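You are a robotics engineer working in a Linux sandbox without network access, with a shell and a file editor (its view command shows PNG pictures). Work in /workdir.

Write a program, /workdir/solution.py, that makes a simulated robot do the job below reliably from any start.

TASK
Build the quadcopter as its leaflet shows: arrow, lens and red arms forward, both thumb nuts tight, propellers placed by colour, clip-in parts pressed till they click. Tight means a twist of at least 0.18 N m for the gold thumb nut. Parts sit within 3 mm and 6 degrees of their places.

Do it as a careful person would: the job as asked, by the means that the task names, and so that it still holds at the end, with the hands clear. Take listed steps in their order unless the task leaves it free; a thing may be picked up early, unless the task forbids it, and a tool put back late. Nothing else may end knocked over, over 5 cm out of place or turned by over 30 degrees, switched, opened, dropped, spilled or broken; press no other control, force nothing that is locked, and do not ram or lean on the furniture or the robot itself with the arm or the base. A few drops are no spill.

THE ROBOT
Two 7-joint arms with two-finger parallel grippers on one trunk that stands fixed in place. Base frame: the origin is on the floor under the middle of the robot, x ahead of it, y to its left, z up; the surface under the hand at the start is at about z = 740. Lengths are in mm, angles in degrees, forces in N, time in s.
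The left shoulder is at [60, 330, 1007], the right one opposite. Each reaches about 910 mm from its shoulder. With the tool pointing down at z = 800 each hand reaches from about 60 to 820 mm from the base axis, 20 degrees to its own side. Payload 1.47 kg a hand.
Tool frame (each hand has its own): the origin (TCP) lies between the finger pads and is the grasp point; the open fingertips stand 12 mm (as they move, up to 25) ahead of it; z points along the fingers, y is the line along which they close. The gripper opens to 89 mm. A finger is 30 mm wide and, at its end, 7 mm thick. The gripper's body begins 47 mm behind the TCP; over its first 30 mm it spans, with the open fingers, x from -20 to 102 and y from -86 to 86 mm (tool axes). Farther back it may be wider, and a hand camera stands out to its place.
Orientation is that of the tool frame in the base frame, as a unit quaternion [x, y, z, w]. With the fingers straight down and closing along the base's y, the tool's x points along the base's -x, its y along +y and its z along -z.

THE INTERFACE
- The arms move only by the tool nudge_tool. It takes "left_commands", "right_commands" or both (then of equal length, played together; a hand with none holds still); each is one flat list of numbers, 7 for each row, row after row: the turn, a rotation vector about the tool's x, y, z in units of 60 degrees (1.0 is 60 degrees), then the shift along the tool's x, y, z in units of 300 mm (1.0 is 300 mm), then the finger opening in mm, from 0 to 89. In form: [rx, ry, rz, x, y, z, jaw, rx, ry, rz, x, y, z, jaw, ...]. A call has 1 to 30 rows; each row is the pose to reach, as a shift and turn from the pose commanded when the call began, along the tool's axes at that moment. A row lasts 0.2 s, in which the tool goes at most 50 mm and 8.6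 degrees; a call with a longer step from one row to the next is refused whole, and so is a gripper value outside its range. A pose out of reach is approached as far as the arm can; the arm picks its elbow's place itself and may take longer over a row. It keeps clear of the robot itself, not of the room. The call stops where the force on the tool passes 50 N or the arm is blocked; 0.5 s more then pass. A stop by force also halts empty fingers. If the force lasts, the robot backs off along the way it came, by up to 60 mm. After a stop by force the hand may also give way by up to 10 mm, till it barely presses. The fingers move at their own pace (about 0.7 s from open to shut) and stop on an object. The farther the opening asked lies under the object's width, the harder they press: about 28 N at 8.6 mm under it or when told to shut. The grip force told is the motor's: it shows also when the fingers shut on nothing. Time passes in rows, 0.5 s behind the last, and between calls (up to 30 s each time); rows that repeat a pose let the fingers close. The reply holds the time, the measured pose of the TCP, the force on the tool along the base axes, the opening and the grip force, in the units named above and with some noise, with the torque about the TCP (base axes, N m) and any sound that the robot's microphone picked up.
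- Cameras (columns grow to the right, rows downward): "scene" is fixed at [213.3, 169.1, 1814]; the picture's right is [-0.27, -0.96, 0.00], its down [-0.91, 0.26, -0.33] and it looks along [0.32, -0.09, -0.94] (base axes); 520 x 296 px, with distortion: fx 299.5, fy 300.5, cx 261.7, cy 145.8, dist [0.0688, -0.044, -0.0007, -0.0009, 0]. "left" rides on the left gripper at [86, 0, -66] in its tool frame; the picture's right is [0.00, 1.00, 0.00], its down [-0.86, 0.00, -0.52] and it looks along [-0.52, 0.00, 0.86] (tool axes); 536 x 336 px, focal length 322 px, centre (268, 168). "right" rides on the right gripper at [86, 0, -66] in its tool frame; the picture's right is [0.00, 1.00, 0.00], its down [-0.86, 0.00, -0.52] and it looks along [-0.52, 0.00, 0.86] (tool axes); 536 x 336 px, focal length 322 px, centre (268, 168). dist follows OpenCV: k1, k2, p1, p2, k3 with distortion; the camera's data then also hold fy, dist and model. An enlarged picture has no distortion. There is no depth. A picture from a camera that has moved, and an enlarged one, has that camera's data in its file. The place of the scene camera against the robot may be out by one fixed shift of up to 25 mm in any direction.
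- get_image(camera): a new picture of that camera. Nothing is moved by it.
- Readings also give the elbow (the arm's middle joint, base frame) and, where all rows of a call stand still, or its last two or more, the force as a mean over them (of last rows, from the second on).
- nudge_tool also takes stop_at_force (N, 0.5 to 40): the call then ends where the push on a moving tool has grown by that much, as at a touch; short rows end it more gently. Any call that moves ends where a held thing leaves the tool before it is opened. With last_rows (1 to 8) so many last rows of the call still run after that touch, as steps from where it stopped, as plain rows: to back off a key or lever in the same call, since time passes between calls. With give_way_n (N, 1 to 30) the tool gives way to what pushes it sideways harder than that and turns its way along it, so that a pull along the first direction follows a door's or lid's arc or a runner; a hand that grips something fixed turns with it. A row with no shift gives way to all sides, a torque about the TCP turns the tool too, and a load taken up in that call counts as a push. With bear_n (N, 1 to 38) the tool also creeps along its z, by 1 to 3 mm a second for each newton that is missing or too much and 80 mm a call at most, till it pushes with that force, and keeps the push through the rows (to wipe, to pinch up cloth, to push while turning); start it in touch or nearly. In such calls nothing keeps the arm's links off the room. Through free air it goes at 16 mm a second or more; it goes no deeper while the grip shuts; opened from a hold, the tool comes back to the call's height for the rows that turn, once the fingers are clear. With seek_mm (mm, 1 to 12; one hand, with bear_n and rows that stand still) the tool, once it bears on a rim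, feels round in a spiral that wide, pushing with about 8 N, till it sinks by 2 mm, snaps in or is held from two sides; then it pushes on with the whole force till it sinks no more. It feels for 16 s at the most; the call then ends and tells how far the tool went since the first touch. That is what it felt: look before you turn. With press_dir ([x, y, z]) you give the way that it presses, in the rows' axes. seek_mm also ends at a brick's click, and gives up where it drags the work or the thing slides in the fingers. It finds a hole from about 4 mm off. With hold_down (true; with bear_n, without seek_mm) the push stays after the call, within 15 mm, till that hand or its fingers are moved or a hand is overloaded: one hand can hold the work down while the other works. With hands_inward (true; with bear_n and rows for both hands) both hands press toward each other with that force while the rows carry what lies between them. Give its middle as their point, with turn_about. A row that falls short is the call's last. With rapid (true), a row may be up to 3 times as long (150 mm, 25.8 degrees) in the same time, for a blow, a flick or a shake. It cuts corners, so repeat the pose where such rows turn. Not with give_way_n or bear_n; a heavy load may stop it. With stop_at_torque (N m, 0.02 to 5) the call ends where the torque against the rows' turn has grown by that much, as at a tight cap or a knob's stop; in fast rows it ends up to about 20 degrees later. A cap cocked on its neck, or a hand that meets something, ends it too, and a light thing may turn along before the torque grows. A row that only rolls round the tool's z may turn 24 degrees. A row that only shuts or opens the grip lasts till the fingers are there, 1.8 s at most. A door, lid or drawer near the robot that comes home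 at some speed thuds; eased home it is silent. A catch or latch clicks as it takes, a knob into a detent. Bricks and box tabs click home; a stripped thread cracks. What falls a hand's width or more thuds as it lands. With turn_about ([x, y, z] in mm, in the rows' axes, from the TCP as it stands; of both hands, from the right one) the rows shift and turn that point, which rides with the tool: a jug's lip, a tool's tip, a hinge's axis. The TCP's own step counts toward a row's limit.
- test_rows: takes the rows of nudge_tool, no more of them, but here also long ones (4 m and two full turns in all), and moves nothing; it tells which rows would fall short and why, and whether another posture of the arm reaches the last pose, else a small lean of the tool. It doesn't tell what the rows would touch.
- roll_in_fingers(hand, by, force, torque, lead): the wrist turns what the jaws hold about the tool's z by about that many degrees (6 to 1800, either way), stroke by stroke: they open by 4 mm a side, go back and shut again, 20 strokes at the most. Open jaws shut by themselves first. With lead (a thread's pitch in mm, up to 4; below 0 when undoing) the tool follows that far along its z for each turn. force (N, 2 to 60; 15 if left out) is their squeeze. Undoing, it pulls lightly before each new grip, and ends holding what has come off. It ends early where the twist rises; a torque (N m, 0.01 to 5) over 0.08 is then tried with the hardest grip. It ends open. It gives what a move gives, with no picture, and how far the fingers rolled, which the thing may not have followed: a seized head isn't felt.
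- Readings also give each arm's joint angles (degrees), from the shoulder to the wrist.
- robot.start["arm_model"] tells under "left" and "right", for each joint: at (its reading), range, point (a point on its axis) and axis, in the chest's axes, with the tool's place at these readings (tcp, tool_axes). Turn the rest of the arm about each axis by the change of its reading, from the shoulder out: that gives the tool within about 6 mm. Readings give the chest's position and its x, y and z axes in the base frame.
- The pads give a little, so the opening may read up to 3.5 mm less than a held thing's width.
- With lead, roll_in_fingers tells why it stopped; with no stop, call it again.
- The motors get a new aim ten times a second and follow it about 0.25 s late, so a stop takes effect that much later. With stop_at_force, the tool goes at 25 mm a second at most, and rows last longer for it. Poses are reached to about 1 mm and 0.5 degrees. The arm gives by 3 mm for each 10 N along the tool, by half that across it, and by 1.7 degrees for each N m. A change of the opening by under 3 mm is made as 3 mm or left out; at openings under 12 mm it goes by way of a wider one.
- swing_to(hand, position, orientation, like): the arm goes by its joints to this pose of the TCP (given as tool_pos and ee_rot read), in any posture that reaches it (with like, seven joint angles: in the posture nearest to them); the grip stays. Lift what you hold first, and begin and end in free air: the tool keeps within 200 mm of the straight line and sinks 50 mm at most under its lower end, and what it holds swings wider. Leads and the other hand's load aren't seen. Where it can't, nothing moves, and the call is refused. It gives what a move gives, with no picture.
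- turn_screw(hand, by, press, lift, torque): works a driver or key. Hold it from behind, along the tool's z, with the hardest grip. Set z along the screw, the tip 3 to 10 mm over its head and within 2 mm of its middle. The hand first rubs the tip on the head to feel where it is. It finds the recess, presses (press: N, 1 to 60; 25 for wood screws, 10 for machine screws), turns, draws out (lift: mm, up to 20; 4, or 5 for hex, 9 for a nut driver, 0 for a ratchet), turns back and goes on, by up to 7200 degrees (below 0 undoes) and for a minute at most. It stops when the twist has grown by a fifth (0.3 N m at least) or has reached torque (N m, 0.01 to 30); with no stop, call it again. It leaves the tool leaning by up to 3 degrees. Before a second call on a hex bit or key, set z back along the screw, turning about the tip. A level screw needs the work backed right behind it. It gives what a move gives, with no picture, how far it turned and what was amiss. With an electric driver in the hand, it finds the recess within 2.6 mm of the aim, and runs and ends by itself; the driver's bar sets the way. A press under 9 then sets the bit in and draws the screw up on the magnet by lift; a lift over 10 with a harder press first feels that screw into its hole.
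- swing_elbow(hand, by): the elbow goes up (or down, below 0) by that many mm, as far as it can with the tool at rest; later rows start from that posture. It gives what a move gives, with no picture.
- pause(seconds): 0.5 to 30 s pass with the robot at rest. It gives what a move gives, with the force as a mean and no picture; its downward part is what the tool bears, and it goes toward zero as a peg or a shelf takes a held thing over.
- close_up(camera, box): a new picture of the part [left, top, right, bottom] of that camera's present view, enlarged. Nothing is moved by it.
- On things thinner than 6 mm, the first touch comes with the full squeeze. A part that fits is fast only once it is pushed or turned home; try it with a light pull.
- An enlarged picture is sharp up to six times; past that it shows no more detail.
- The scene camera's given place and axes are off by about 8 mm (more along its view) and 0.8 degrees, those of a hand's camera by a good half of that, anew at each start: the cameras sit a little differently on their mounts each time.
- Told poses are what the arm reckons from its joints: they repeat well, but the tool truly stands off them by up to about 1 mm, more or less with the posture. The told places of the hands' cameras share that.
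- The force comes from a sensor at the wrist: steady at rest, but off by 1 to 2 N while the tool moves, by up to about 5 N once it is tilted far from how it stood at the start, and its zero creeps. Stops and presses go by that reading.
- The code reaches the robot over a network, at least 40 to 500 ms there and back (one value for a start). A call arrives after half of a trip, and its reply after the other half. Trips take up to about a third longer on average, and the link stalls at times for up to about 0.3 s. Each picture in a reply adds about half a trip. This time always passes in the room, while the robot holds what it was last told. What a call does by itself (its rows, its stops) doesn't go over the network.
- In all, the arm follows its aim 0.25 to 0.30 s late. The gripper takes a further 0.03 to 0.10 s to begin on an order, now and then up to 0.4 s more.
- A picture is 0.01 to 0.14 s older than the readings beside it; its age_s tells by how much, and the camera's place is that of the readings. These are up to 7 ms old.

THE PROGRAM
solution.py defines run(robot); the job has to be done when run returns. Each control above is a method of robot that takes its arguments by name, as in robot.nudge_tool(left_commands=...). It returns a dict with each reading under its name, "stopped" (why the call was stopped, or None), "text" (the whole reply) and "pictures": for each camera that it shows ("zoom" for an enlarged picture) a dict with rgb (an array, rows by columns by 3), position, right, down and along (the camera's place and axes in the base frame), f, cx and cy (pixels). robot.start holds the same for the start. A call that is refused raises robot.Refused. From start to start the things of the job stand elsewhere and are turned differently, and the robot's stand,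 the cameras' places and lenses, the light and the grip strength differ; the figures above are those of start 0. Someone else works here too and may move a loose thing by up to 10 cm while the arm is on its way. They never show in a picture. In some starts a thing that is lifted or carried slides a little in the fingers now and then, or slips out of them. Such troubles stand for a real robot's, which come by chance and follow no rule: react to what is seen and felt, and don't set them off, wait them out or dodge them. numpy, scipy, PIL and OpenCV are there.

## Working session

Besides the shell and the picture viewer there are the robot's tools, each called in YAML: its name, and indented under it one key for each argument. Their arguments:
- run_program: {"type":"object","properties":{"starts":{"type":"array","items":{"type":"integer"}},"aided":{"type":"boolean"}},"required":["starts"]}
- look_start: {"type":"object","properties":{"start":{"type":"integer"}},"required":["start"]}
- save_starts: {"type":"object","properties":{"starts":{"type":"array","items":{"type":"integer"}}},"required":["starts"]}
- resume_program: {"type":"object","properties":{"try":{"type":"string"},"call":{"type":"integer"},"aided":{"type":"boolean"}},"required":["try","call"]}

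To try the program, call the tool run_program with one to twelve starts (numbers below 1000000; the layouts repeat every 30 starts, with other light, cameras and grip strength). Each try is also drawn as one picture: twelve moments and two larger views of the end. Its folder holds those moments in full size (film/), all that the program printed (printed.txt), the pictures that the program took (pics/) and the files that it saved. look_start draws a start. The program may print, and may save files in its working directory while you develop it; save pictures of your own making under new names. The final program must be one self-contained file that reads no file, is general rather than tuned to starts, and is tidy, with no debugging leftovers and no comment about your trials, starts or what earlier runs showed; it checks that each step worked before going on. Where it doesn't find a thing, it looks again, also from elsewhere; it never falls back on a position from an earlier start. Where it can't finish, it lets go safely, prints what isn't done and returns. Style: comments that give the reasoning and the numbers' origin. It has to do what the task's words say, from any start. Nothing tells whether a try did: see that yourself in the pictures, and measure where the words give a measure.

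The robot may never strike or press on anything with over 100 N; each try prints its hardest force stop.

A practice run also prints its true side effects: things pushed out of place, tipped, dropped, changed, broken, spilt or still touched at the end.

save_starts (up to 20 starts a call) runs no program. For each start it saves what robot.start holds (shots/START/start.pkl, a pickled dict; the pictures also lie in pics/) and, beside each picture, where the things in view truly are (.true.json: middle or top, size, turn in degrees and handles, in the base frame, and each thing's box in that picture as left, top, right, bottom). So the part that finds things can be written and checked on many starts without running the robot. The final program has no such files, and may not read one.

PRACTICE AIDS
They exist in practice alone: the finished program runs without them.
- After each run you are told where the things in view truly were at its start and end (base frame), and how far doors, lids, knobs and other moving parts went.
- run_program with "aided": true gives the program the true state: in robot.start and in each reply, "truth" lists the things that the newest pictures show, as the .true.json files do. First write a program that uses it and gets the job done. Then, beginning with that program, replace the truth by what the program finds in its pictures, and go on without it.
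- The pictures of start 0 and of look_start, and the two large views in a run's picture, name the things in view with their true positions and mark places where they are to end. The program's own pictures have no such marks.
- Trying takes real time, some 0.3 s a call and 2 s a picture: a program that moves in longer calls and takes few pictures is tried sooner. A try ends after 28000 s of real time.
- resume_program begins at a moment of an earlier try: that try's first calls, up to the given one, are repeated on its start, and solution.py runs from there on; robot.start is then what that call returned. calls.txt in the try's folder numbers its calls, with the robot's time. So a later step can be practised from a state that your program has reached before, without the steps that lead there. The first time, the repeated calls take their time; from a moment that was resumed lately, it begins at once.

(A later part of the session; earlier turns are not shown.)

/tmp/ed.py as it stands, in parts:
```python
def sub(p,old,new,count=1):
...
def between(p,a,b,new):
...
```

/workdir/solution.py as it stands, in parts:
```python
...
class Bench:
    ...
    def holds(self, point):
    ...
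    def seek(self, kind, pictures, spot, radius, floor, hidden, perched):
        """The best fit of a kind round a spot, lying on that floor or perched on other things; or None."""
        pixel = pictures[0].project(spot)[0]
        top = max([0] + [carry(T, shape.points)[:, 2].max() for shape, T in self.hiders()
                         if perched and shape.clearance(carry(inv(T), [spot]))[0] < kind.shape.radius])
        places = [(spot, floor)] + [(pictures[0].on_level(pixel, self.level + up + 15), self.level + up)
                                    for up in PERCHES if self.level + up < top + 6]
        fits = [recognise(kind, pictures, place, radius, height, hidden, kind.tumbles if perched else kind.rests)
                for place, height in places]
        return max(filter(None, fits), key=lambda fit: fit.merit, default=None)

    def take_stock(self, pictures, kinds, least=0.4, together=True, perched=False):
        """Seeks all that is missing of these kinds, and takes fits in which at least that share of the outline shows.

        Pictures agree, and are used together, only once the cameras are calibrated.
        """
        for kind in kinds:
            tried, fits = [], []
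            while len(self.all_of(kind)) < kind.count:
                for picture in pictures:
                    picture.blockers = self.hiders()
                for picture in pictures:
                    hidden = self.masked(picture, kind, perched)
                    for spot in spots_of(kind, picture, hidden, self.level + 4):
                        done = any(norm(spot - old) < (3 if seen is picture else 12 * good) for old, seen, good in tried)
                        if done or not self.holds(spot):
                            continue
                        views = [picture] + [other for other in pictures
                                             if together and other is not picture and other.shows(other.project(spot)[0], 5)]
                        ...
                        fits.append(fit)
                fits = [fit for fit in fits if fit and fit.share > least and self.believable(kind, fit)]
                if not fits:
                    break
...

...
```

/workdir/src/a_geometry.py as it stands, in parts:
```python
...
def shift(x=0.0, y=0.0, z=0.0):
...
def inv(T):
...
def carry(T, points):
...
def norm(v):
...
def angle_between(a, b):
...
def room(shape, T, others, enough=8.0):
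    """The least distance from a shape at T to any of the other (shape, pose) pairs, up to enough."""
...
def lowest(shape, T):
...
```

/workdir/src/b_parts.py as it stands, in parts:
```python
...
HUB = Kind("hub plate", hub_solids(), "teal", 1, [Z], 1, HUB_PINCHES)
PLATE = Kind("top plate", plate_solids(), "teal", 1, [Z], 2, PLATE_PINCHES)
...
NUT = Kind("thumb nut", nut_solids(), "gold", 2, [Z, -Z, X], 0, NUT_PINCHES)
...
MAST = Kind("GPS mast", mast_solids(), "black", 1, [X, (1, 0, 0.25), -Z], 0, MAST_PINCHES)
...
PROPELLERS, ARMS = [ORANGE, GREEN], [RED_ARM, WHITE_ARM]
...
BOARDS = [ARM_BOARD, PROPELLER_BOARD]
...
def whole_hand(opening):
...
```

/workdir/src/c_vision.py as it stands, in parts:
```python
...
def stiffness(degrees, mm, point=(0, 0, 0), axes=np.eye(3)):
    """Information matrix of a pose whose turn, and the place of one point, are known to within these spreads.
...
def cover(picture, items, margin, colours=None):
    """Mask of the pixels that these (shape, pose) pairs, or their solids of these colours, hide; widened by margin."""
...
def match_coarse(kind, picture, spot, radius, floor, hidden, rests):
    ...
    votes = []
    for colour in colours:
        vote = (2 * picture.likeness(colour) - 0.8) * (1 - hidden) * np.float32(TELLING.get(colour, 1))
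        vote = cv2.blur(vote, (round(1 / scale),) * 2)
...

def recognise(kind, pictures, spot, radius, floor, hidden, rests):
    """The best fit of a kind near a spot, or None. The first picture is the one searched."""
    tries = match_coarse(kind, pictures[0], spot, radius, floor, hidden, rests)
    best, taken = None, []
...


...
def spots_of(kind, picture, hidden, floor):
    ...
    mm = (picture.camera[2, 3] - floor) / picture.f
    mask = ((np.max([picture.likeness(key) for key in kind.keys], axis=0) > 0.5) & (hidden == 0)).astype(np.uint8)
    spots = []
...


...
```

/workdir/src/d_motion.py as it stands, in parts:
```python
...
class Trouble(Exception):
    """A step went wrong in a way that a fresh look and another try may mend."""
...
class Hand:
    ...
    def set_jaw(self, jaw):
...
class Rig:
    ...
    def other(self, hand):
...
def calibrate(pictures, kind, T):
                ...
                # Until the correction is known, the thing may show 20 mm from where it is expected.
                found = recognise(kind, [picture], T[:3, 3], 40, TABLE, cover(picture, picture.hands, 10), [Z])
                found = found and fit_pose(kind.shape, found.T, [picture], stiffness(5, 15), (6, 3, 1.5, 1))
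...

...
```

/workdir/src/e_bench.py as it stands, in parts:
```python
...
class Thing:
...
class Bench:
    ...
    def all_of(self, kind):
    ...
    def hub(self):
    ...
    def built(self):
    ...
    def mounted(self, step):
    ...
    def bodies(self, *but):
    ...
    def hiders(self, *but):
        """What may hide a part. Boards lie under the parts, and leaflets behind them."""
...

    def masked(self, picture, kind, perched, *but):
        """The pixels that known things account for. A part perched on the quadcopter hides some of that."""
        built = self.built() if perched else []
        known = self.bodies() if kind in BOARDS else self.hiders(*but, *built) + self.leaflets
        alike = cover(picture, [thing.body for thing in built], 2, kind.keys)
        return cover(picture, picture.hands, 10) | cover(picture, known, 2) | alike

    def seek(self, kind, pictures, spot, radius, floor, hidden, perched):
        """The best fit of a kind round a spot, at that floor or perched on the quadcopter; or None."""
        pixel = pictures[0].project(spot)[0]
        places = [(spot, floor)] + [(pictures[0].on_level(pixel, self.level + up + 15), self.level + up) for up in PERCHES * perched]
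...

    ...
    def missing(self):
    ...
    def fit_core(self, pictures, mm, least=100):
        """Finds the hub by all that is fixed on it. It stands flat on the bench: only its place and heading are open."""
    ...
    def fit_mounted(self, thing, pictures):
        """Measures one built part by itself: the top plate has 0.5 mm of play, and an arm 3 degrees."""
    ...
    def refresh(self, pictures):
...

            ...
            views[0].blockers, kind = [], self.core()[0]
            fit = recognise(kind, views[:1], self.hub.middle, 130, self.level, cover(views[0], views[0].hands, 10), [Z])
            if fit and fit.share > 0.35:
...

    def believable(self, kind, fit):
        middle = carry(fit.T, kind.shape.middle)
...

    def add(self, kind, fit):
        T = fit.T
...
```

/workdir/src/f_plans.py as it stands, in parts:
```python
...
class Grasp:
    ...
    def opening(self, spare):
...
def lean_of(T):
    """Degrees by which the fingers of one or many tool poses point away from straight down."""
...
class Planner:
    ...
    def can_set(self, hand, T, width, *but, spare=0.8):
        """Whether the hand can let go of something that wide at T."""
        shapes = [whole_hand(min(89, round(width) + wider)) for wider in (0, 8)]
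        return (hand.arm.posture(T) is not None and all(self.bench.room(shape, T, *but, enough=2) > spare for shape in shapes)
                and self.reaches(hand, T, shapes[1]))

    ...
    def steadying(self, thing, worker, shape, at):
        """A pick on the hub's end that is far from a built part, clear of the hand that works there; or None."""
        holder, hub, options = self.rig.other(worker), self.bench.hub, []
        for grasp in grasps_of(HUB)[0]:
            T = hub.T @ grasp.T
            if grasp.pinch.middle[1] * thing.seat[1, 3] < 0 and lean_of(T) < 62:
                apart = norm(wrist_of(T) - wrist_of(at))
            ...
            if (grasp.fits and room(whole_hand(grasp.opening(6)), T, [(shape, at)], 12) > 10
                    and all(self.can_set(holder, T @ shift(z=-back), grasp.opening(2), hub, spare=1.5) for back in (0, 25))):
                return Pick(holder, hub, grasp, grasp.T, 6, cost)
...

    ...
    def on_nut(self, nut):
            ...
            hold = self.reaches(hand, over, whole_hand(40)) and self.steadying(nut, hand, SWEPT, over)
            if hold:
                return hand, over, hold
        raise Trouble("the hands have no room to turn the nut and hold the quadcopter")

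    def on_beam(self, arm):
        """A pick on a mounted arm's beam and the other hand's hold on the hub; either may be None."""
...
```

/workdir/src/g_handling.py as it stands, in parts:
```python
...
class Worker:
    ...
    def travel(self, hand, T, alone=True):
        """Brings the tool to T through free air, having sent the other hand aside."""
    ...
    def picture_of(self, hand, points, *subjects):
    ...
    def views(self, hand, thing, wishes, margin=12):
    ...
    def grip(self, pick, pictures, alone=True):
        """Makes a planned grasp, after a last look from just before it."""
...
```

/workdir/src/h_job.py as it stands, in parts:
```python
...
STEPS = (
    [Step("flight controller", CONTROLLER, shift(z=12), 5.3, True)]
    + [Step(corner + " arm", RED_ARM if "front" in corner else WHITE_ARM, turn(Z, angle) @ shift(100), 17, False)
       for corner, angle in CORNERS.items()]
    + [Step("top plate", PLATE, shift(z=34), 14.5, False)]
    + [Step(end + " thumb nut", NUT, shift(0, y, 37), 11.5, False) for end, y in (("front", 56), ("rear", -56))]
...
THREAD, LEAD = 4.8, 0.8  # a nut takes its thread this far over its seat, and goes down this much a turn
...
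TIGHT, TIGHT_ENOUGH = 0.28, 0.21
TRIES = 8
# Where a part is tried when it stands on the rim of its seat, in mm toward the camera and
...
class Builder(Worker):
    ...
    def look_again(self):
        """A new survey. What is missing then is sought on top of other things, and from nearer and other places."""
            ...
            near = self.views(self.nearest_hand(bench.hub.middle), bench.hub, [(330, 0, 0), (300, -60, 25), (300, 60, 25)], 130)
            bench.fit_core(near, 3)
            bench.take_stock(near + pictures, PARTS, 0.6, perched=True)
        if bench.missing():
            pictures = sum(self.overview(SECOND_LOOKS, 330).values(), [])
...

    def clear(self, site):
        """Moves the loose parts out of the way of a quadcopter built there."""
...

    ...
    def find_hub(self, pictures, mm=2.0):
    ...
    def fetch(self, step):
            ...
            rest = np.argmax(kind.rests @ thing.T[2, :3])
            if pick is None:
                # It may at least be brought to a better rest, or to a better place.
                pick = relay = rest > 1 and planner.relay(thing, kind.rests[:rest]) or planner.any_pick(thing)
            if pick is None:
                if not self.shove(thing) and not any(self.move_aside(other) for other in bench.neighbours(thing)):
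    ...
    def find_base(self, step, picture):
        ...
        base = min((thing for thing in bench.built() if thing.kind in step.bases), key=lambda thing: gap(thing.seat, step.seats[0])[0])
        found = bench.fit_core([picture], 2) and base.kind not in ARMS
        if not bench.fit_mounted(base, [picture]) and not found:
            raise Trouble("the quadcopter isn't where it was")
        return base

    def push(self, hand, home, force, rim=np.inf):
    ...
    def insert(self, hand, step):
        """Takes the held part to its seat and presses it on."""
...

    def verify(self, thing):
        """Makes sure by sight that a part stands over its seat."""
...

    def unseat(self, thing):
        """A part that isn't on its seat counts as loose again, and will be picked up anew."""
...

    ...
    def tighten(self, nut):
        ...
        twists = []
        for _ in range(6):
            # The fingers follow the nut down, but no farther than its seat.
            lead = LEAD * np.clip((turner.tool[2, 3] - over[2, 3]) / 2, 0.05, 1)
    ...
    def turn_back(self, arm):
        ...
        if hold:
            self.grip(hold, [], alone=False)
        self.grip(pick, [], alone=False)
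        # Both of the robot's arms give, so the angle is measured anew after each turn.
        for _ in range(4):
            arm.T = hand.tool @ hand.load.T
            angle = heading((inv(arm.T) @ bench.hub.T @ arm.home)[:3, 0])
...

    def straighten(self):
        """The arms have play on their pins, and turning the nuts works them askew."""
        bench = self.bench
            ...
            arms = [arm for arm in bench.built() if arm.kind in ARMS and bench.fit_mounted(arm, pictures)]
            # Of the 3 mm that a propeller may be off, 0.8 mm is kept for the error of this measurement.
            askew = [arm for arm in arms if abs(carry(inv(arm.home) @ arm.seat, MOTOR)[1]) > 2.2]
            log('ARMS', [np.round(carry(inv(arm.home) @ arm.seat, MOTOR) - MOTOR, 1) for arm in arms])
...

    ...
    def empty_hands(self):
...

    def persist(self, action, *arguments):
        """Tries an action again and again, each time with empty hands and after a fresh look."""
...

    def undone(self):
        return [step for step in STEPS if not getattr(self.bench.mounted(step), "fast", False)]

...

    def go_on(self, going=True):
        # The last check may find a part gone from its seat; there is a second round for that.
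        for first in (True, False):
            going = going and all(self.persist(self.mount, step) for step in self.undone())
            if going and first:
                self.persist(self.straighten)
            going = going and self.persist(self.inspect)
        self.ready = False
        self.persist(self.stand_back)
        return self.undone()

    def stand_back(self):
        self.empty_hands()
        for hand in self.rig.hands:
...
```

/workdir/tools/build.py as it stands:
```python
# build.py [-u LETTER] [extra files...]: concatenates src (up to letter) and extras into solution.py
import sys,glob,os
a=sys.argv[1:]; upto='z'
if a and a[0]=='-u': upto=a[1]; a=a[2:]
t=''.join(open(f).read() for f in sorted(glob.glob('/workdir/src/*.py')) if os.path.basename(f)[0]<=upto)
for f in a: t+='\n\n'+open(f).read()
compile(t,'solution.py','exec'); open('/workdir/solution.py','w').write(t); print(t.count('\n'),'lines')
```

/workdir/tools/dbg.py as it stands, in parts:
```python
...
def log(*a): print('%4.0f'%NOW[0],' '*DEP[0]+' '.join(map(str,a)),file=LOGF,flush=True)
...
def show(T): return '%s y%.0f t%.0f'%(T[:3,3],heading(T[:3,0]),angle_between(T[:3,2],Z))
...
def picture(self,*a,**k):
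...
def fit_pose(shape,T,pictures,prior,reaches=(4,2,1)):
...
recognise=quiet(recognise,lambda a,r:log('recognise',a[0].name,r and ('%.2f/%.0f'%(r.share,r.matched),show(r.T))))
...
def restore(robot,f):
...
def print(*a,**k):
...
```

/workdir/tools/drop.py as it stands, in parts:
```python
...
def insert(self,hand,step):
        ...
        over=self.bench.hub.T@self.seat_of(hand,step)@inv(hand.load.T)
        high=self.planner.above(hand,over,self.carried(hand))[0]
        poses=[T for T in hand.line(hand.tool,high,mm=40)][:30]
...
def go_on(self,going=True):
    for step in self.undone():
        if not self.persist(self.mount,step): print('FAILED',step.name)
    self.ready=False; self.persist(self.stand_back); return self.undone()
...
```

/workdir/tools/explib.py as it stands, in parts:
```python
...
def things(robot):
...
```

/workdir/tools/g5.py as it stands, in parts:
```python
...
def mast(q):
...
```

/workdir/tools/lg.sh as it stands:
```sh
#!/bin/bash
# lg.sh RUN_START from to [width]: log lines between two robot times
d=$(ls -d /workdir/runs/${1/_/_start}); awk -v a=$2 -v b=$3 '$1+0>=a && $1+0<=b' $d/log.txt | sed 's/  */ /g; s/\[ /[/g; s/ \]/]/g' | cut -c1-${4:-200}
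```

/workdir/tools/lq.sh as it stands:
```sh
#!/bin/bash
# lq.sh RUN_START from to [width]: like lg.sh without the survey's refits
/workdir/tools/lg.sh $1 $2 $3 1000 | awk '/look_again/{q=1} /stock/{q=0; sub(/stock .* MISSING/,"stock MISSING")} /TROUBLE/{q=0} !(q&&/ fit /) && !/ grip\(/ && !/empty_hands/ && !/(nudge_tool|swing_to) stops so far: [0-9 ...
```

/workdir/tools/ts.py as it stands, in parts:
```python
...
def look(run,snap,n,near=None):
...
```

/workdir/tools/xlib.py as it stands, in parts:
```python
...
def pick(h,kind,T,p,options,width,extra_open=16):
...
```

```bash
cd /workdir && for r in runs/026_* runs/030_*; do awk '/ straighten\(\)/{c++} c==1&&/fit (red|white) arm/&&n<4{n++; s=$0; sub(/.*r\[/,"",s); gsub(/\]/,"",s); k=split(s,a," "); printf "%s ",a[k]} /ARMS/&&!d{d=1; s=$0; gsub(/array|\(|\)| /,"",s); print s}' $r/log.txt | sed "s|^|${r: -3} |"; done; bash tools/lq.sh 030_197 1140 1200 200
```

```text
155 -0.1 -0.1 -0. 0.3 1301ARMS[[-0.6,-1.5,0.4],[-0.5,-0.1,0.2],[-0.,0.1,-0.5],[0.6,1.1,-0.1]]
166 -0.2 -0.6 0.1 0.2 1186ARMS[[-0.9,-0.9,0.7],[-0.5,-1.7,0.1],[-0.2,-0.5,-0.3],[0.1,2.7,-0.]]
175 -0.1 -0.1 0.1 -0.2 1242ARMS[[-1.1,0.3,0.6],[0.5,0.3,0.],[-0.3,2.2,-0.1],[-0.4,-2.4,-0.]]
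178 -0.4 -0.1 0.3 -1.6 1155ARMS[[0.1,-0.4,0.3],[-0.4,-0.2,-0.3],[-0.,-1.6,-0.5],[-0.2,-2.,-0.1]]
179 0.1 -0. -0. -0.2 1216ARMS[[0.,1.5,-0.],[0.2,0.1,0.1],[1.,-3.5,-0.1],[-0.1,-3.9,-0.8]]
190 0. -0.4 -0.5 -0.1 1184ARMS[[-1.1,3.3,0.7],[-0.3,1.8,0.3],[-0.3,-1.9,-0.6],[-0.5,-0.7,0.1]]
193 -0.2 -0.2 0.2 1.2 1181ARMS[[-0.7,-2.8,-0.],[-0.5,-2.3,0.],[-0.2,0.6,-0.6],[0.4,2.,-0.2]]
195 -0.4 -0.2 0.2 0.8 1353ARMS[[0.2,-4.8,0.1],[-1.,-3.5,0.5],[-0.7,1.7,0.1],[-0.1,0.1,-0.2]]
197 -0.2 -0.1 -0.1 -0.2 1341ARMS[[-1.,-1.4,-0.2],[-0.4,-0.9,-0.],[0.4,-0.4,-0.4],[-1.,-2.2,-0.]]
199 -0.3 -0.3 -0. -0. 1174ARMS[[0.2,-0.2,0.1],[-0.3,-0.1,0.1],[0.5,-2.6,-1.1],[0.6,-0.8,0.1]]
200 -0.4 -0.1 -0. -0.2 1246ARMS[[-0.3,-0.4,0.5],[0.5,-1.3,0.1],[0.2,-1.6,0.1],[-0.4,-1.2,0.]]
201 0.2 -0.6 0.3 -0.3 1137ARMS[[-0.9,-2.2,0.7],[-0.9,-2.3,0.],[-0.6,0.3,-0.1],[-0.2,-0.9,0.]]
1142 #466 nudge_tool heard: snap F [-1.5 -2.5 16.1] open 16.0
1142 PUSH 14.8:0 7.3:-0 6.0:-0 0.5:0 0.4:2 -0.2:4 -0.2:6 -0.3:7 -0.3:10 -0.4:11 -0.5:14 -0.6:15 -1.3:16 CLICK [-1.6 -2.1 16.1]
1147 mount(rear left propeller) #469
1147 locate(orange propeller@[655.5 -176.3 750.7] y90 t11, right) #469
1154 fit orange propeller [112, 113] 0.95/563 d[1.7 0.6 4.1] r[-11.1 -0. 0.1] 
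1154 recognise orange propeller ('0.95/561', '[655.6 -174.6 754.9] y90 t1')
1154 fit orange propeller [112, 113] 0.95/565 d[-0. -0. 0.] r[-0.3 -0. -0.] 
1154 fit orange propeller [112, 113] 0.83/494 d[-0.1 -0. -0.2] r[-1.3 0. 0.] 
1154 take(Pick(right w16 mid[0. 0. 7.3] lean1 inpart0 roll75 spare8 cost1.2), [2]) #473
1158 fit orange propeller [114] 0.96/293 d[0.3 -0.3 0.] r[0.4 0.3 0.1] 
1158 fit orange propeller [112, 113, 114] 0.95/851 d[-0.2 0.1 0.5] r[-0.5 -0.2 -0.1] 
1167 #480 nudge_tool stopped in row 3 (right hand): the held thing left the tool; the commanded pose is now the measured one F [0. -0.1 -0.3] open 0.0
1167 TROUBLE the orange propeller slipped out of the fingers in take 
1167 look_again() #480
1193 stock MISSING []
1193 mount(rear left propeller) #494
1193 locate(orange propeller@[655.4 -174.7 754.5] y120 t1, right) #494
```

```bash
cd /workdir && cp -r src /tmp/src_030 && cat > /tmp/e1.py <<'EOF'
import sys; sys.path.insert(0,'tools')
from ed import *
between('src/e_bench.py','    def masked(self','    def seek(self','''    def masked(self, picture, kind, perched, *but):
        """For each colour of a kind, the pixels that known things account for.

        A part that is perched on them shows wherever its colour isn't theirs.
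        """
        known = self.bodies() if kind in BOARDS else self.leaflets + ([] if perched else self.hiders(*but))
        mask, under = cover(picture, picture.hands, 10) | cover(picture, known, 2), self.hiders(*but) if perched else []
        return {colour: mask | cover(picture, under, 2, [colour]) for colour in {*kind.keys, *kind.shape.colours}}

''')
sub('src/c_vision.py','(1 - hidden) *','(1 - hidden[colour]) *')
sub('src/c_vision.py','& (hidden == 0))','& (hidden[key] == 0))')
sub('src/c_vision.py','''def recognise(kind, pictures, spot, radius, floor, hidden, rests):
    """The best fit of a kind near a spot, or None. The first picture is the one searched."""
    tries''','''def recognise(kind, pictures, spot, radius, floor, rests, hidden=None):
    """The best fit of a kind near a spot, or None.

    The first picture is the one searched. hidden gives for each colour the pixels that don't count.
    """
    hidden = hidden or dict.fromkeys(kind.shape.colours, cover(pictures[0], pictures[0].hands, 10))
    tries''')
sub('src/d_motion.py','TABLE, cover(picture, picture.hands, 10), [Z])','TABLE, [Z])')
sub('src/e_bench.py','self.level, cover(views[0], views[0].hands, 10), [Z])','self.level, [Z])')
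sub('src/e_bench.py','height, hidden, kind.tumbles if perched else kind.rests)','height, kind.tumbles if perched else kind.rests, hidden)')
EOF
python3 /tmp/e1.py; cat tools/ed.py; cat tools/off.py; python3 tools/build.py tools/dbg.py; python3 tools/ts.py 030_202 s_look_171 62 68;  python3 tools/ts.py 030_202 s_look_194 73 79
```

```text
def sub(p,old,new,count=1):
    p='/workdir/src/'+p if '/' not in p else p
    s=open(p).read(); assert s.count(old)>=1,(p,old); assert count==0 or s.count(old)==count,(p,old,s.count(old))
    open(p,'w').write(s.replace(old,new))
def between(p,a,b,new):
    p='/workdir/src/'+p if '/' not in p else p
    s=open(p).read(); i=s.index(a); j=s.index(b,i) if b else len(s)
    open(p,'w').write(s[:i]+new+s[j:])
# offline harness: exec solution (dev build) in a scratch dir
import os,sys,glob,subprocess
os.environ['OMP_NUM_THREADS']='1'
os.makedirs('/tmp/off',exist_ok=True); os.chdir('/tmp/off')
G={}
for f in sorted(glob.glob('/workdir/src/*.py'))+['/workdir/tools/dbg.py']:
    exec(compile(open(f).read(),f,'exec'),G)
G['print']=print
globals().update({k:v for k,v in G.items() if not k.startswith('__')})
2593 lines
start202 s_look_171 ['flight controller']
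  first 16s [('flight controller@[758.3 583.2 755.4] y-41 t90', np.float64(0.61))] MISSING []
start202 s_look_194 ['flight controller']
  first 16s [] MISSING ['flight controller']
  perched 216s [('flight controller@[379.4  41.  753.7] y0 t1', np.float64(0.77))] MISSING []
```

```bash
cd /workdir && cat > /tmp/e1.py <<'EOF'
import sys; sys.path.insert(0,'tools')
from ed import *
sub('e_bench.py','''                fits = [fit for fit in fits if fit and fit.share > least and self.believable(kind, fit)]
''','''                fits = [fit for fit in fits if fit and self.believable(kind, fit, least)]
''')
between('e_bench.py','    def believable(self','    def add(self','''    def believable(self, kind, fit, least):
        middle = carry(fit.T, kind.shape.middle)
        rivals = [thing for thing in self.things if (thing.kind in BOARDS) == (kind in BOARDS)]
        # Where something strange has stood from the start, a chance likeness is more likely.
        least += 0.15 * ((norm(self.foreign - middle[:2]) < 12).sum() > 3)
        # The models have no holes, so a part that hangs on a pin seems to be run through by it.
        return (fit.share > least and fit.matched > 2.5 * kind.shape.radius
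                and self.holds(middle) and -20 < lowest(kind.shape, fit.T) - self.level < 70
                and all(norm(middle - thing.middle) > 12 for thing in rivals if thing.kind is not HUB)
                and all(other is not kind or norm(middle - place) > 15 for other, place in self.duds)
                and (fit.share > 0.78 or room(kind.shape, fit.T, [thing.body for thing in rivals]) > -3.5))

''')
sub('h_job.py','''            bench.fit_core(near, 3)
            bench.take_stock''','''            bench.fit_core(near, 3)
            self.look_on_seat(near)
            bench.take_stock''')
sub('h_job.py','''    def clear(self, site):''','''    def look_on_seat(self, pictures):
        """A part that slipped on its way down may have dropped right into its guide."""
        bench = self.bench
        for step in self.undone()[:1]:
            thing = Thing(step.kind, bench.hub.T @ step.seats[0])
            thing.step, thing.home, thing.seat = step, step.seats[0], step.seats[0]
            if step.kind in bench.missing() and not bench.mounted(step) and self.over_seat(thing, pictures, 0.6)[0]:
                bench.things.append(thing)

    def clear(self, site):''')
between('h_job.py','    def verify(self','    def unseat(self','''    def over_seat(self, thing, pictures, least=0.4):
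        """Whether that share of a part's outline shows over its seat; and the pose that fits best."""
        # A nut waits on its thread, and a part that hasn't clicked may stand anywhere in its guide.
        heights = [THREAD] if thing.kind is NUT and not thing.rolled else np.arange(0, 1 if thing.fast else thing.step.rim, 3.0)
        for picture in pictures:
            picture.blockers = self.bench.hiders(thing)
        fit = max((fit_pose(thing.kind.shape, shift(z=up) @ thing.T, pictures, stiffness(2, 1.5, thing.anchor), (3, 2, 1, 0.7))
                   for up in heights), key=lambda fit: fit.merit)
        off = inv(thing.T) @ fit.T
        miss = carry(off, thing.anchor) - thing.anchor
        near = norm(miss[:2]) < 2.5 and miss[2] < heights[-1] + 3.5 and angle_between(off[:3, 2], Z) < 6
        return near and fit.share > least, fit.T

    def verify(self, thing):
        """Makes sure by sight that a part stands over its seat."""
        hand = min(self.rig.hands, key=lambda hand: hand.parked)
        # A glance from where the hand is will do if the part was felt to go on; else it takes two views.
        if (thing.fast or thing.kind is NUT) and not hand.parked:
            pictures = [self.picture_of(hand, None)]
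            if self.bench.fit_core(pictures, 2) and self.over_seat(thing, pictures)[0]:
                return
        pictures = self.views(hand, thing, [(230, -45, 25), (230, 45, 35)], 90)
        self.find_hub(pictures)
        seated, T = self.over_seat(thing, pictures)
        if not seated:
            thing.T = T
            self.unseat(thing)

''')
sub('h_job.py','''        found = bench.fit_core([picture], 2) and base.kind not in ARMS
        if not bench.fit_mounted(base, [picture]) and not found:
''','''        found = bench.fit_core([picture], 2) and base.kind not in ARMS
        # The top plate hides nearly all of the hub; then the arms show that this hasn't moved.
        witnesses = [base] + [thing for thing in bench.built() if thing.kind in ARMS and step.kind is PLATE]
        if not any(bench.fit_mounted(thing, [picture]) for thing in witnesses) and not found:
''')
sub('h_job.py','TRIES = 8','TRIES = 12')
sub('h_job.py','''        if pick is None:
            return
        hand = pick.hand
''','''        if hold is None:
            return
        hand = pick.hand
''')
sub('h_job.py','''        if hold:
            self.grip(hold, [], alone=False)
''','''        self.grip(hold, [], alone=False)
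''')
sub('h_job.py','''        for _ in range(4):
            arm.T = hand.tool''','''        for _ in range(6):
            arm.T = hand.tool''')
sub('h_job.py','''    def straighten(self):
        """The arms have play on their pins, and turning the nuts works them askew."""''','''    def straighten(self, mm):
        """The arms have play on their pins, and the nuts work them askew. No motor is left more than mm aside."""''')
sub('h_job.py','''            # Of the 3 mm that a propeller may be off, 0.8 mm is kept for the error of this measurement.
''','')
sub('h_job.py','MOTOR)[1]) > 2.2]','MOTOR)[1]) > mm]')
between('h_job.py','    def persist(self','    def undone(self','''    def persist(self, action, *arguments, tries=TRIES):
        """Tries an action again and again, each time with empty hands and after a fresh look."""
        for self.attempt in range(tries):
            try:
                if self.attempt:
                    self.empty_hands()
                    if self.ready:
                        self.look_again()
                action(*arguments)
                return True
            except Exception as trouble:  # also a refused call, or a fit that has nothing to go by
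                print(f"Trouble: {trouble}.")
        return False

''')
between('h_job.py','    def go_on(self','        self.ready = False','''    def go_on(self, going=True):
        # The last check may find a part gone from its seat; there is a second round for that.
        for _ in range(2):
            for step in self.undone():
                going = going and self.persist(self.mount, step)
                # The hub's ends are still free to be held now. Of the 3 mm that a propeller may be off,
                # 1 mm is kept for the error of the measurement.
                if going and step.name == "rear thumb nut":
                    self.persist(self.straighten, 2, tries=4)
            going = going and self.persist(self.inspect)
        if going:
            self.persist(self.straighten, 2.8, tries=2)
''')
sub('f_plans.py','''                    and all(self.can_set(holder, T @ shift(z=-back), grasp.opening(2), hub, spare=1.5) for back in (0, 25))):''','''                    and all(room(whole_hand(grasp.opening(6)), T, [mast.body]) > 6 for mast in self.bench.all_of(MAST))
                    and all(self.can_set(holder, T @ shift(z=-back), grasp.opening(2), hub, spare=1.5) for back in (0, 25))):''')
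EOF
python3 /tmp/e1.py; python3 tools/build.py tools/dbg.py; grep -n "def room" -A22 src/a_geometry.py; sed -n '/def go_on/,$p' src/h_job.py; cat tools/sim.py
```

```text
2620 lines
143:def room(shape, T, others, enough=8.0):
144-    """The least distance from a shape at T to any of the other (shape, pose) pairs, up to enough."""
145-    least = enough
146-    for other, place in others:
147-        into = inv(place) @ T
148-        if norm(carry(into, shape.middle) - other.middle) < shape.radius + other.radius + least:
149-            for solid, points in ((other, carry(into, shape.probes)), (shape, carry(inv(into), other.probes))):
150-                near = points[np.all((points > solid.low - least) & (points < solid.high + least), axis=1)]
151-                if len(near):
152-                    least = min(least, float(solid.clearance(near).min()))
153-    return least
154-
155-
156-def lowest(shape, T):
157-    return carry(T, shape.points)[:, 2].min()
158-
159-
160-def prism(outline, z0, z1):
161-    return [(x, y, z) for x, y in outline for z in (z0, z1)]
162-
163-
164-def rectangle(width, length, x=0.0, y=0.0, corner=0.0):
165-    """Outline of a rectangle, with rounded corners of that radius."""
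    def go_on(self, going=True):
        # The last check may find a part gone from its seat; there is a second round for that.
        for _ in range(2):
            for step in self.undone():
                going = going and self.persist(self.mount, step)
                # The hub's ends are still free to be held now. Of the 3 mm that a propeller may be off,
                # 1 mm is kept for the error of the measurement.
                if going and step.name == "rear thumb nut":
                    self.persist(self.straighten, 2, tries=4)
            going = going and self.persist(self.inspect)
        if going:
            self.persist(self.straighten, 2.8, tries=2)
        self.ready = False
        self.persist(self.stand_back)
        return self.undone()

    def stand_back(self):
        self.empty_hands()
        for hand in self.rig.hands:
            self.park(hand)


def run(robot):
    undone = Builder(robot).build()
    print("Not done: " + ", ".join(step.name for step in undone) + "." if undone else "The quadcopter is built.")
# kinematic dry run of the whole job from a snapshot: sim.py [-j mm] SNAP...
import sys; sys.path.insert(0,'/workdir/tools')
from off import *
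import time,types,builtins
OUT=[]
def say(*a): OUT.append(' '.join(map(str,a)))
G['print']=say; G['log']=lambda *a:None; G['snapshot']=lambda *a:None
G['fit_pose']=lambda shape,T,*a,**k:Fit(T,None,1e4,1e4)
Bench.seek=lambda *a:None; Bench.masked=lambda *a:None; G["printed"]=lambda *a:True
Hand.picture=lambda self,*a,**k:types.SimpleNamespace(tool=self.tool,hands=[],blockers=[])
Builder.look_again=lambda self:None
def nudge(self,poses,**o):
    for T in poses:
        j=self.arm.posture(T)
        if j is None:
            st=norm(carry(T,(0,0,-250))-self.shoulder)
            if st>716 or abs(self.roll(T))>173 or st<650:
                f=sys._getframe(1); names=[]
                while f and len(names)<4:
                    if f.f_code.co_name not in('w','follow'): names.append(f.f_code.co_name)
                    f=f.f_back
                say('!reach',self.name,'st%.0f roll%.0f'%(st,self.roll(T)),'<'.join(names)); break
        else: self.joints=j
    self.tool=poses[-1]; self.rig.time+=.7+.2*len(poses)
    if self.jaw>0 or not self.load: self.opening=self.jaw
    return {'stopped':None}
Hand.nudge=nudge
def swing_to(self,T,j): self.rig.time+=1+np.abs(j-self.joints).max()/45; self.tool,self.joints=T,j; return {'stopped':None}
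Hand.swing_to=swing_to
_close=Worker.close_on
def close_on(self,hand,thing,grasp):
    hand.jaw=0; hand.opening=grasp.pinch.width; hand.set_jaw=lambda j:None
    try: return _close(self,hand,thing,grasp)
    finally: del hand.set_jaw
Worker.close_on=close_on
def push(self,hand,home,force,rim=np.inf):
    hand.nudge([shift(z=home-hand.tool[2,3])@hand.tool]); self.rig.clicks+=force>20; self.rig.time+=12; return 0.
Builder.push=push
_put=Builder.put_down
def put_down(self,hand,T):
    t=hand.load.thing; _put(self,hand,T); t.T=T; say('put')
    if t.kind is HUB: self.bench.move_hub(T)
Builder.put_down=put_down
_take=Builder.take
def take(self,p,pics):
    l=lean_of(p.thing.T@p.T); sk=gap(p.T,p.grasp.T)[1]
    if p.cost>4 or l>45 or sk>1 or p.spare<5: say('%s(%s w%.0f l%.0f c%.1f%s%s)'%(p.thing.kind.name,p.hand.name[0],p.grasp.pinch.width,l,p.cost,' sk%.0f'%sk*int(sk>1),' sp%d'%p.spare*int(p.spare<8)))
    else: say(p.thing.kind.name.split()[-1][:4])
    _take(self,p,pics)
Builder.take=take
_over=Builder.hand_over
def hand_over(self,*a): say('HANDOVER'); return _over(self,*a)
Builder.hand_over=hand_over
_shove=Worker.shove
def shove(self,t): r=_shove(self,t); say('SHOVE',r); return r
Worker.shove=shove
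def call(self,control,**k): self.time+=60; return {'stopped':'torque asked','fingers rolled':2200,'left_torque':0,'right_torque':0}
Rig.call=call
def dry(f,jit=0,seed=0,edit=None):
    b=restore(None,f); OUT.clear(); b.rig.robot.Refused=KeyError; rng=np.random.default_rng(seed); t0=time.process_time()
    for t in b.bench.things:
        if t.kind not in BOARDS and jit: t.T=shift(*rng.normal(0,jit,2))@turned_about(t.T,t.middle,turn(Z,rng.normal(0,jit)))
    if edit: edit(b,rng)
    G['TRIES']=2
    miss=[k.name for k in b.bench.missing()]
    left=b.go_on(b.persist(b.settle_hub) if 's_hub' in f else True)
    return '%s %s %.0fs cpu%.0f %s: '%('FAIL' if left else 'ok',f.split('/')[-2][4:],b.rig.time,time.process_time()-t0,miss or '')+' '.join(OUT)
if __name__=='__main__':
    a=sys.argv[1:]; jit=0
    if a[0]=='-j': jit=float(a[1]); a=a[2:]
    import multiprocessing as mp
    with mp.Pool(2) as P:
        for r in P.starmap(dry,[(os.path.join('/workdir',f),jit,i) for i,f in enumerate(a)]): builtins.print(r)
```

```bash
cd /workdir && cat > /tmp/e1.py <<'EOF'
import sys; sys.path.insert(0,'tools')
from ed import *
between('h_job.py','    def go_on(self','        self.ready = False','''    def go_on(self, going=True):
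        # The last check may find a part gone from its seat; there is a second round for that.
        for first in (True, False):
            for step in self.undone():
                going = going and self.persist(self.mount, step)
                # The hub's ends are still free to be held now. Of the 3 mm that a propeller may be off,
                # 1 mm is kept for the error of the measurement.
                if going and step.name == "rear thumb nut":
                    self.persist(self.straighten, 2, tries=4)
            if going and first:
                self.persist(self.straighten, 2.8, tries=2)
            going = going and self.persist(self.inspect)
''')
sub('f_plans.py','''                    and all(room(whole_hand(grasp.opening(6)), T, [mast.body]) > 6 for mast in self.bench.all_of(MAST))
''','')
sub('f_plans.py','hub, spare=1.5) for back','hub, spare=spare) for back')
sub('f_plans.py','''        holder, hub, options = self.rig.other(worker), self.bench.hub, []
''','''        holder, hub, options = self.rig.other(worker), self.bench.hub, []
        # The mast and the propellers stand beside the gripper's body, whose shape is known less well than the fingers'.
        spare = 6 if any(other.kind is MAST for other in self.bench.built()) else 1.5
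''')
sub('f_plans.py','self.bench.room(shape, T, *but, enough=2) > spare for shape in shapes','self.bench.room(shape, T, *but, enough=spare + 1) > spare for shape in shapes')
EOF
python3 /tmp/e1.py; python3 tools/build.py tools/dbg.py; cat > /tmp/t1.py <<'EOF'
import sys; sys.path.insert(0,'/workdir/tools')
from fg import *
for f in sorted(glob.glob('/workdir/runs/0[23][06]_*/s08_*.pkl')+glob.glob('/workdir/runs/030*/s14_*.pkl')):
    b=restore(None,f); out=[]
    for s in STEPS[1:5]:
        pick,hold=b.planner.on_beam(b.bench.mounted(s)); out.append('%s/%s'%(pick and pick.hand.name[0]+'%.0f'%pick.grasp.pinch.middle[0],hold and 'l%.0f'%lean_of(hold.T)))
    print(f[-22:],out)
EOF
python3 /tmp/t1.py
```

```text
2621 lines
0_start102/s08_344.pkl ['r16/l8', 'r16/l15', 'l16/l15', 'l16/l8']
0_start102/s08_405.pkl ['r16/l8', 'r16/l15', 'l16/l15', 'l16/l15']
0_start106/s08_299.pkl ['l16/l15', 'l16/l8', 'r16/l8', 'r16/l15']
0_start106/s08_317.pkl ['l16/l15', 'l16/l8', 'r16/l8', 'r16/l15']
0_start106/s08_336.pkl ['l16/l15', 'l16/l8', 'r16/l8', 'r16/l15']
0_start106/s08_354.pkl ['l16/l15', 'l16/l8', 'r16/l8', 'r16/l15']
0_start106/s08_372.pkl ['l16/l23', 'l16/l8', 'r16/l15', 'r16/l15']
0_start106/s08_391.pkl ['l16/l15', 'l16/l8', 'r16/l8', 'r16/l15']
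0_start125/s08_367.pkl ['l16/l15', 'l16/l8', 'r16/l0', 'r16/l15']
0_start138/s08_362.pkl ['l16/l15', 'l16/l8', 'r16/l0', 'r16/l15']
6_start155/s08_396.pkl ['l16/l15', 'l16/l8', 'r16/l30', 'r16/l15']
6_start166/s08_306.pkl ['l16/l15', 'l16/l8', 'r16/l8', 'r16/l15']
6_start166/s08_333.pkl ['l16/l15', 'l16/l8', 'r16/l8', 'r16/l15']
6_start175/s08_326.pkl ['l16/l15', 'l16/l8', 'r16/l8', 'r16/l15']
6_start178/s08_344.pkl ['r16/l8', 'r16/l15', 'l16/l15', 'l16/l8']
6_start179/s08_375.pkl ['r16/l8', 'r16/l15', 'l16/l15', 'l16/l8']
0_start190/s08_350.pkl ['r16/l30', 'r16/l15', 'l16/l15', 'l16/l8']
0_start190/s14_569.pkl ['r16/None', 'r16/None', 'l16/l15', 'l16/l8']
0_start193/s08_361.pkl ['l16/l15', 'l16/l8', 'r16/l30', 'r16/l15']
0_start193/s14_563.pkl ['l16/None', 'l16/None', 'r16/l15', 'r16/l15']
0_start195/s08_380.pkl ['l16/l15', 'l16/l15', 'r16/l0', 'r16/l15']
0_start195/s14_632.pkl ['l16/None', 'l16/None', 'r0/l8', 'r16/l15']
0_start197/s08_328.pkl ['l16/l15', 'l16/l15', 'r16/l8', 'r16/l15']
0_start197/s14_550.pkl ['l16/None', 'l16/None', 'r16/l15', 'r16/l15']
0_start199/s08_323.pkl ['r16/l23', 'r16/l15', 'l16/l15', 'l16/l22']
0_start199/s14_527.pkl ['r16/None', 'r16/None', 'l16/l15', 'l16/l22']
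0_start200/s08_369.pkl ['l16/l15', 'l16/l8', 'r16/l8', 'r16/l15']
0_start200/s08_396.pkl ['l16/l15', 'l16/l8', 'r16/l8', 'r16/l15']
0_start200/s14_585.pkl ['l16/None', 'l16/None', 'r16/l22', 'r16/l15']
0_start201/s08_346.pkl ['l16/l15', 'l16/l8', 'r0/l0', 'r16/l15']
0_start201/s14_542.pkl ['l16/None', 'l0/None', 'r16/l22', 'r16/l15']
```

```bash
cd /workdir && cat > /tmp/e1.py <<'EOF'
import sys; sys.path.insert(0,'tools')
from ed import *
sub('tools/drop.py','''        high=self.planner''','''        if rng.uniform()<.4:
            self.travel(hand,shift(z=step.hover+rng.uniform(5,55))@over)
            hand.set_jaw(hand.opening+14); log('DROP over seat',step.name,show(hand.tool)); hand.load=None
            raise Trouble('dropped over its seat: '+step.name)
        high=self.planner''')
sub('tools/drop.py','self.persist(self.mount,step)','self.persist(self.mount,step,tries=6)')
EOF
python3 /tmp/e1.py; python3 tools/sim.py $(cat /tmp/snaps.txt | tr ' ' '\n' | head -4) | cut -c1-200; python3 tools/build.py tools/dbg.py tools/drop.py
```

```text
ok start69 844s cpu15 : came put plat put cont arm arm arm arm plat nut nut batt mast put GPS mast(r w44 l45 c3.6) came prop prop HANDOVER prop prop
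ok start101 838s cpu20 : plat put cont arm arm arm arm plat nut HANDOVER nut HANDOVER batt GPS mast(l w44 l66 c3.1) came prop prop HANDOVER prop prop
ok start115 852s cpu12 : plat put cont arm arm arm arm plat nut nut HANDOVER batt GPS mast(r w44 l67 c4.0) came put came prop prop prop green propeller(r w16 l1 c5.4) put prop
ok start90 789s cpu9 : plat put cont arm arm arm arm plat nut nut batt mast put GPS mast(l w44 l52 c3.5) came prop prop prop prop
2651 lines
```

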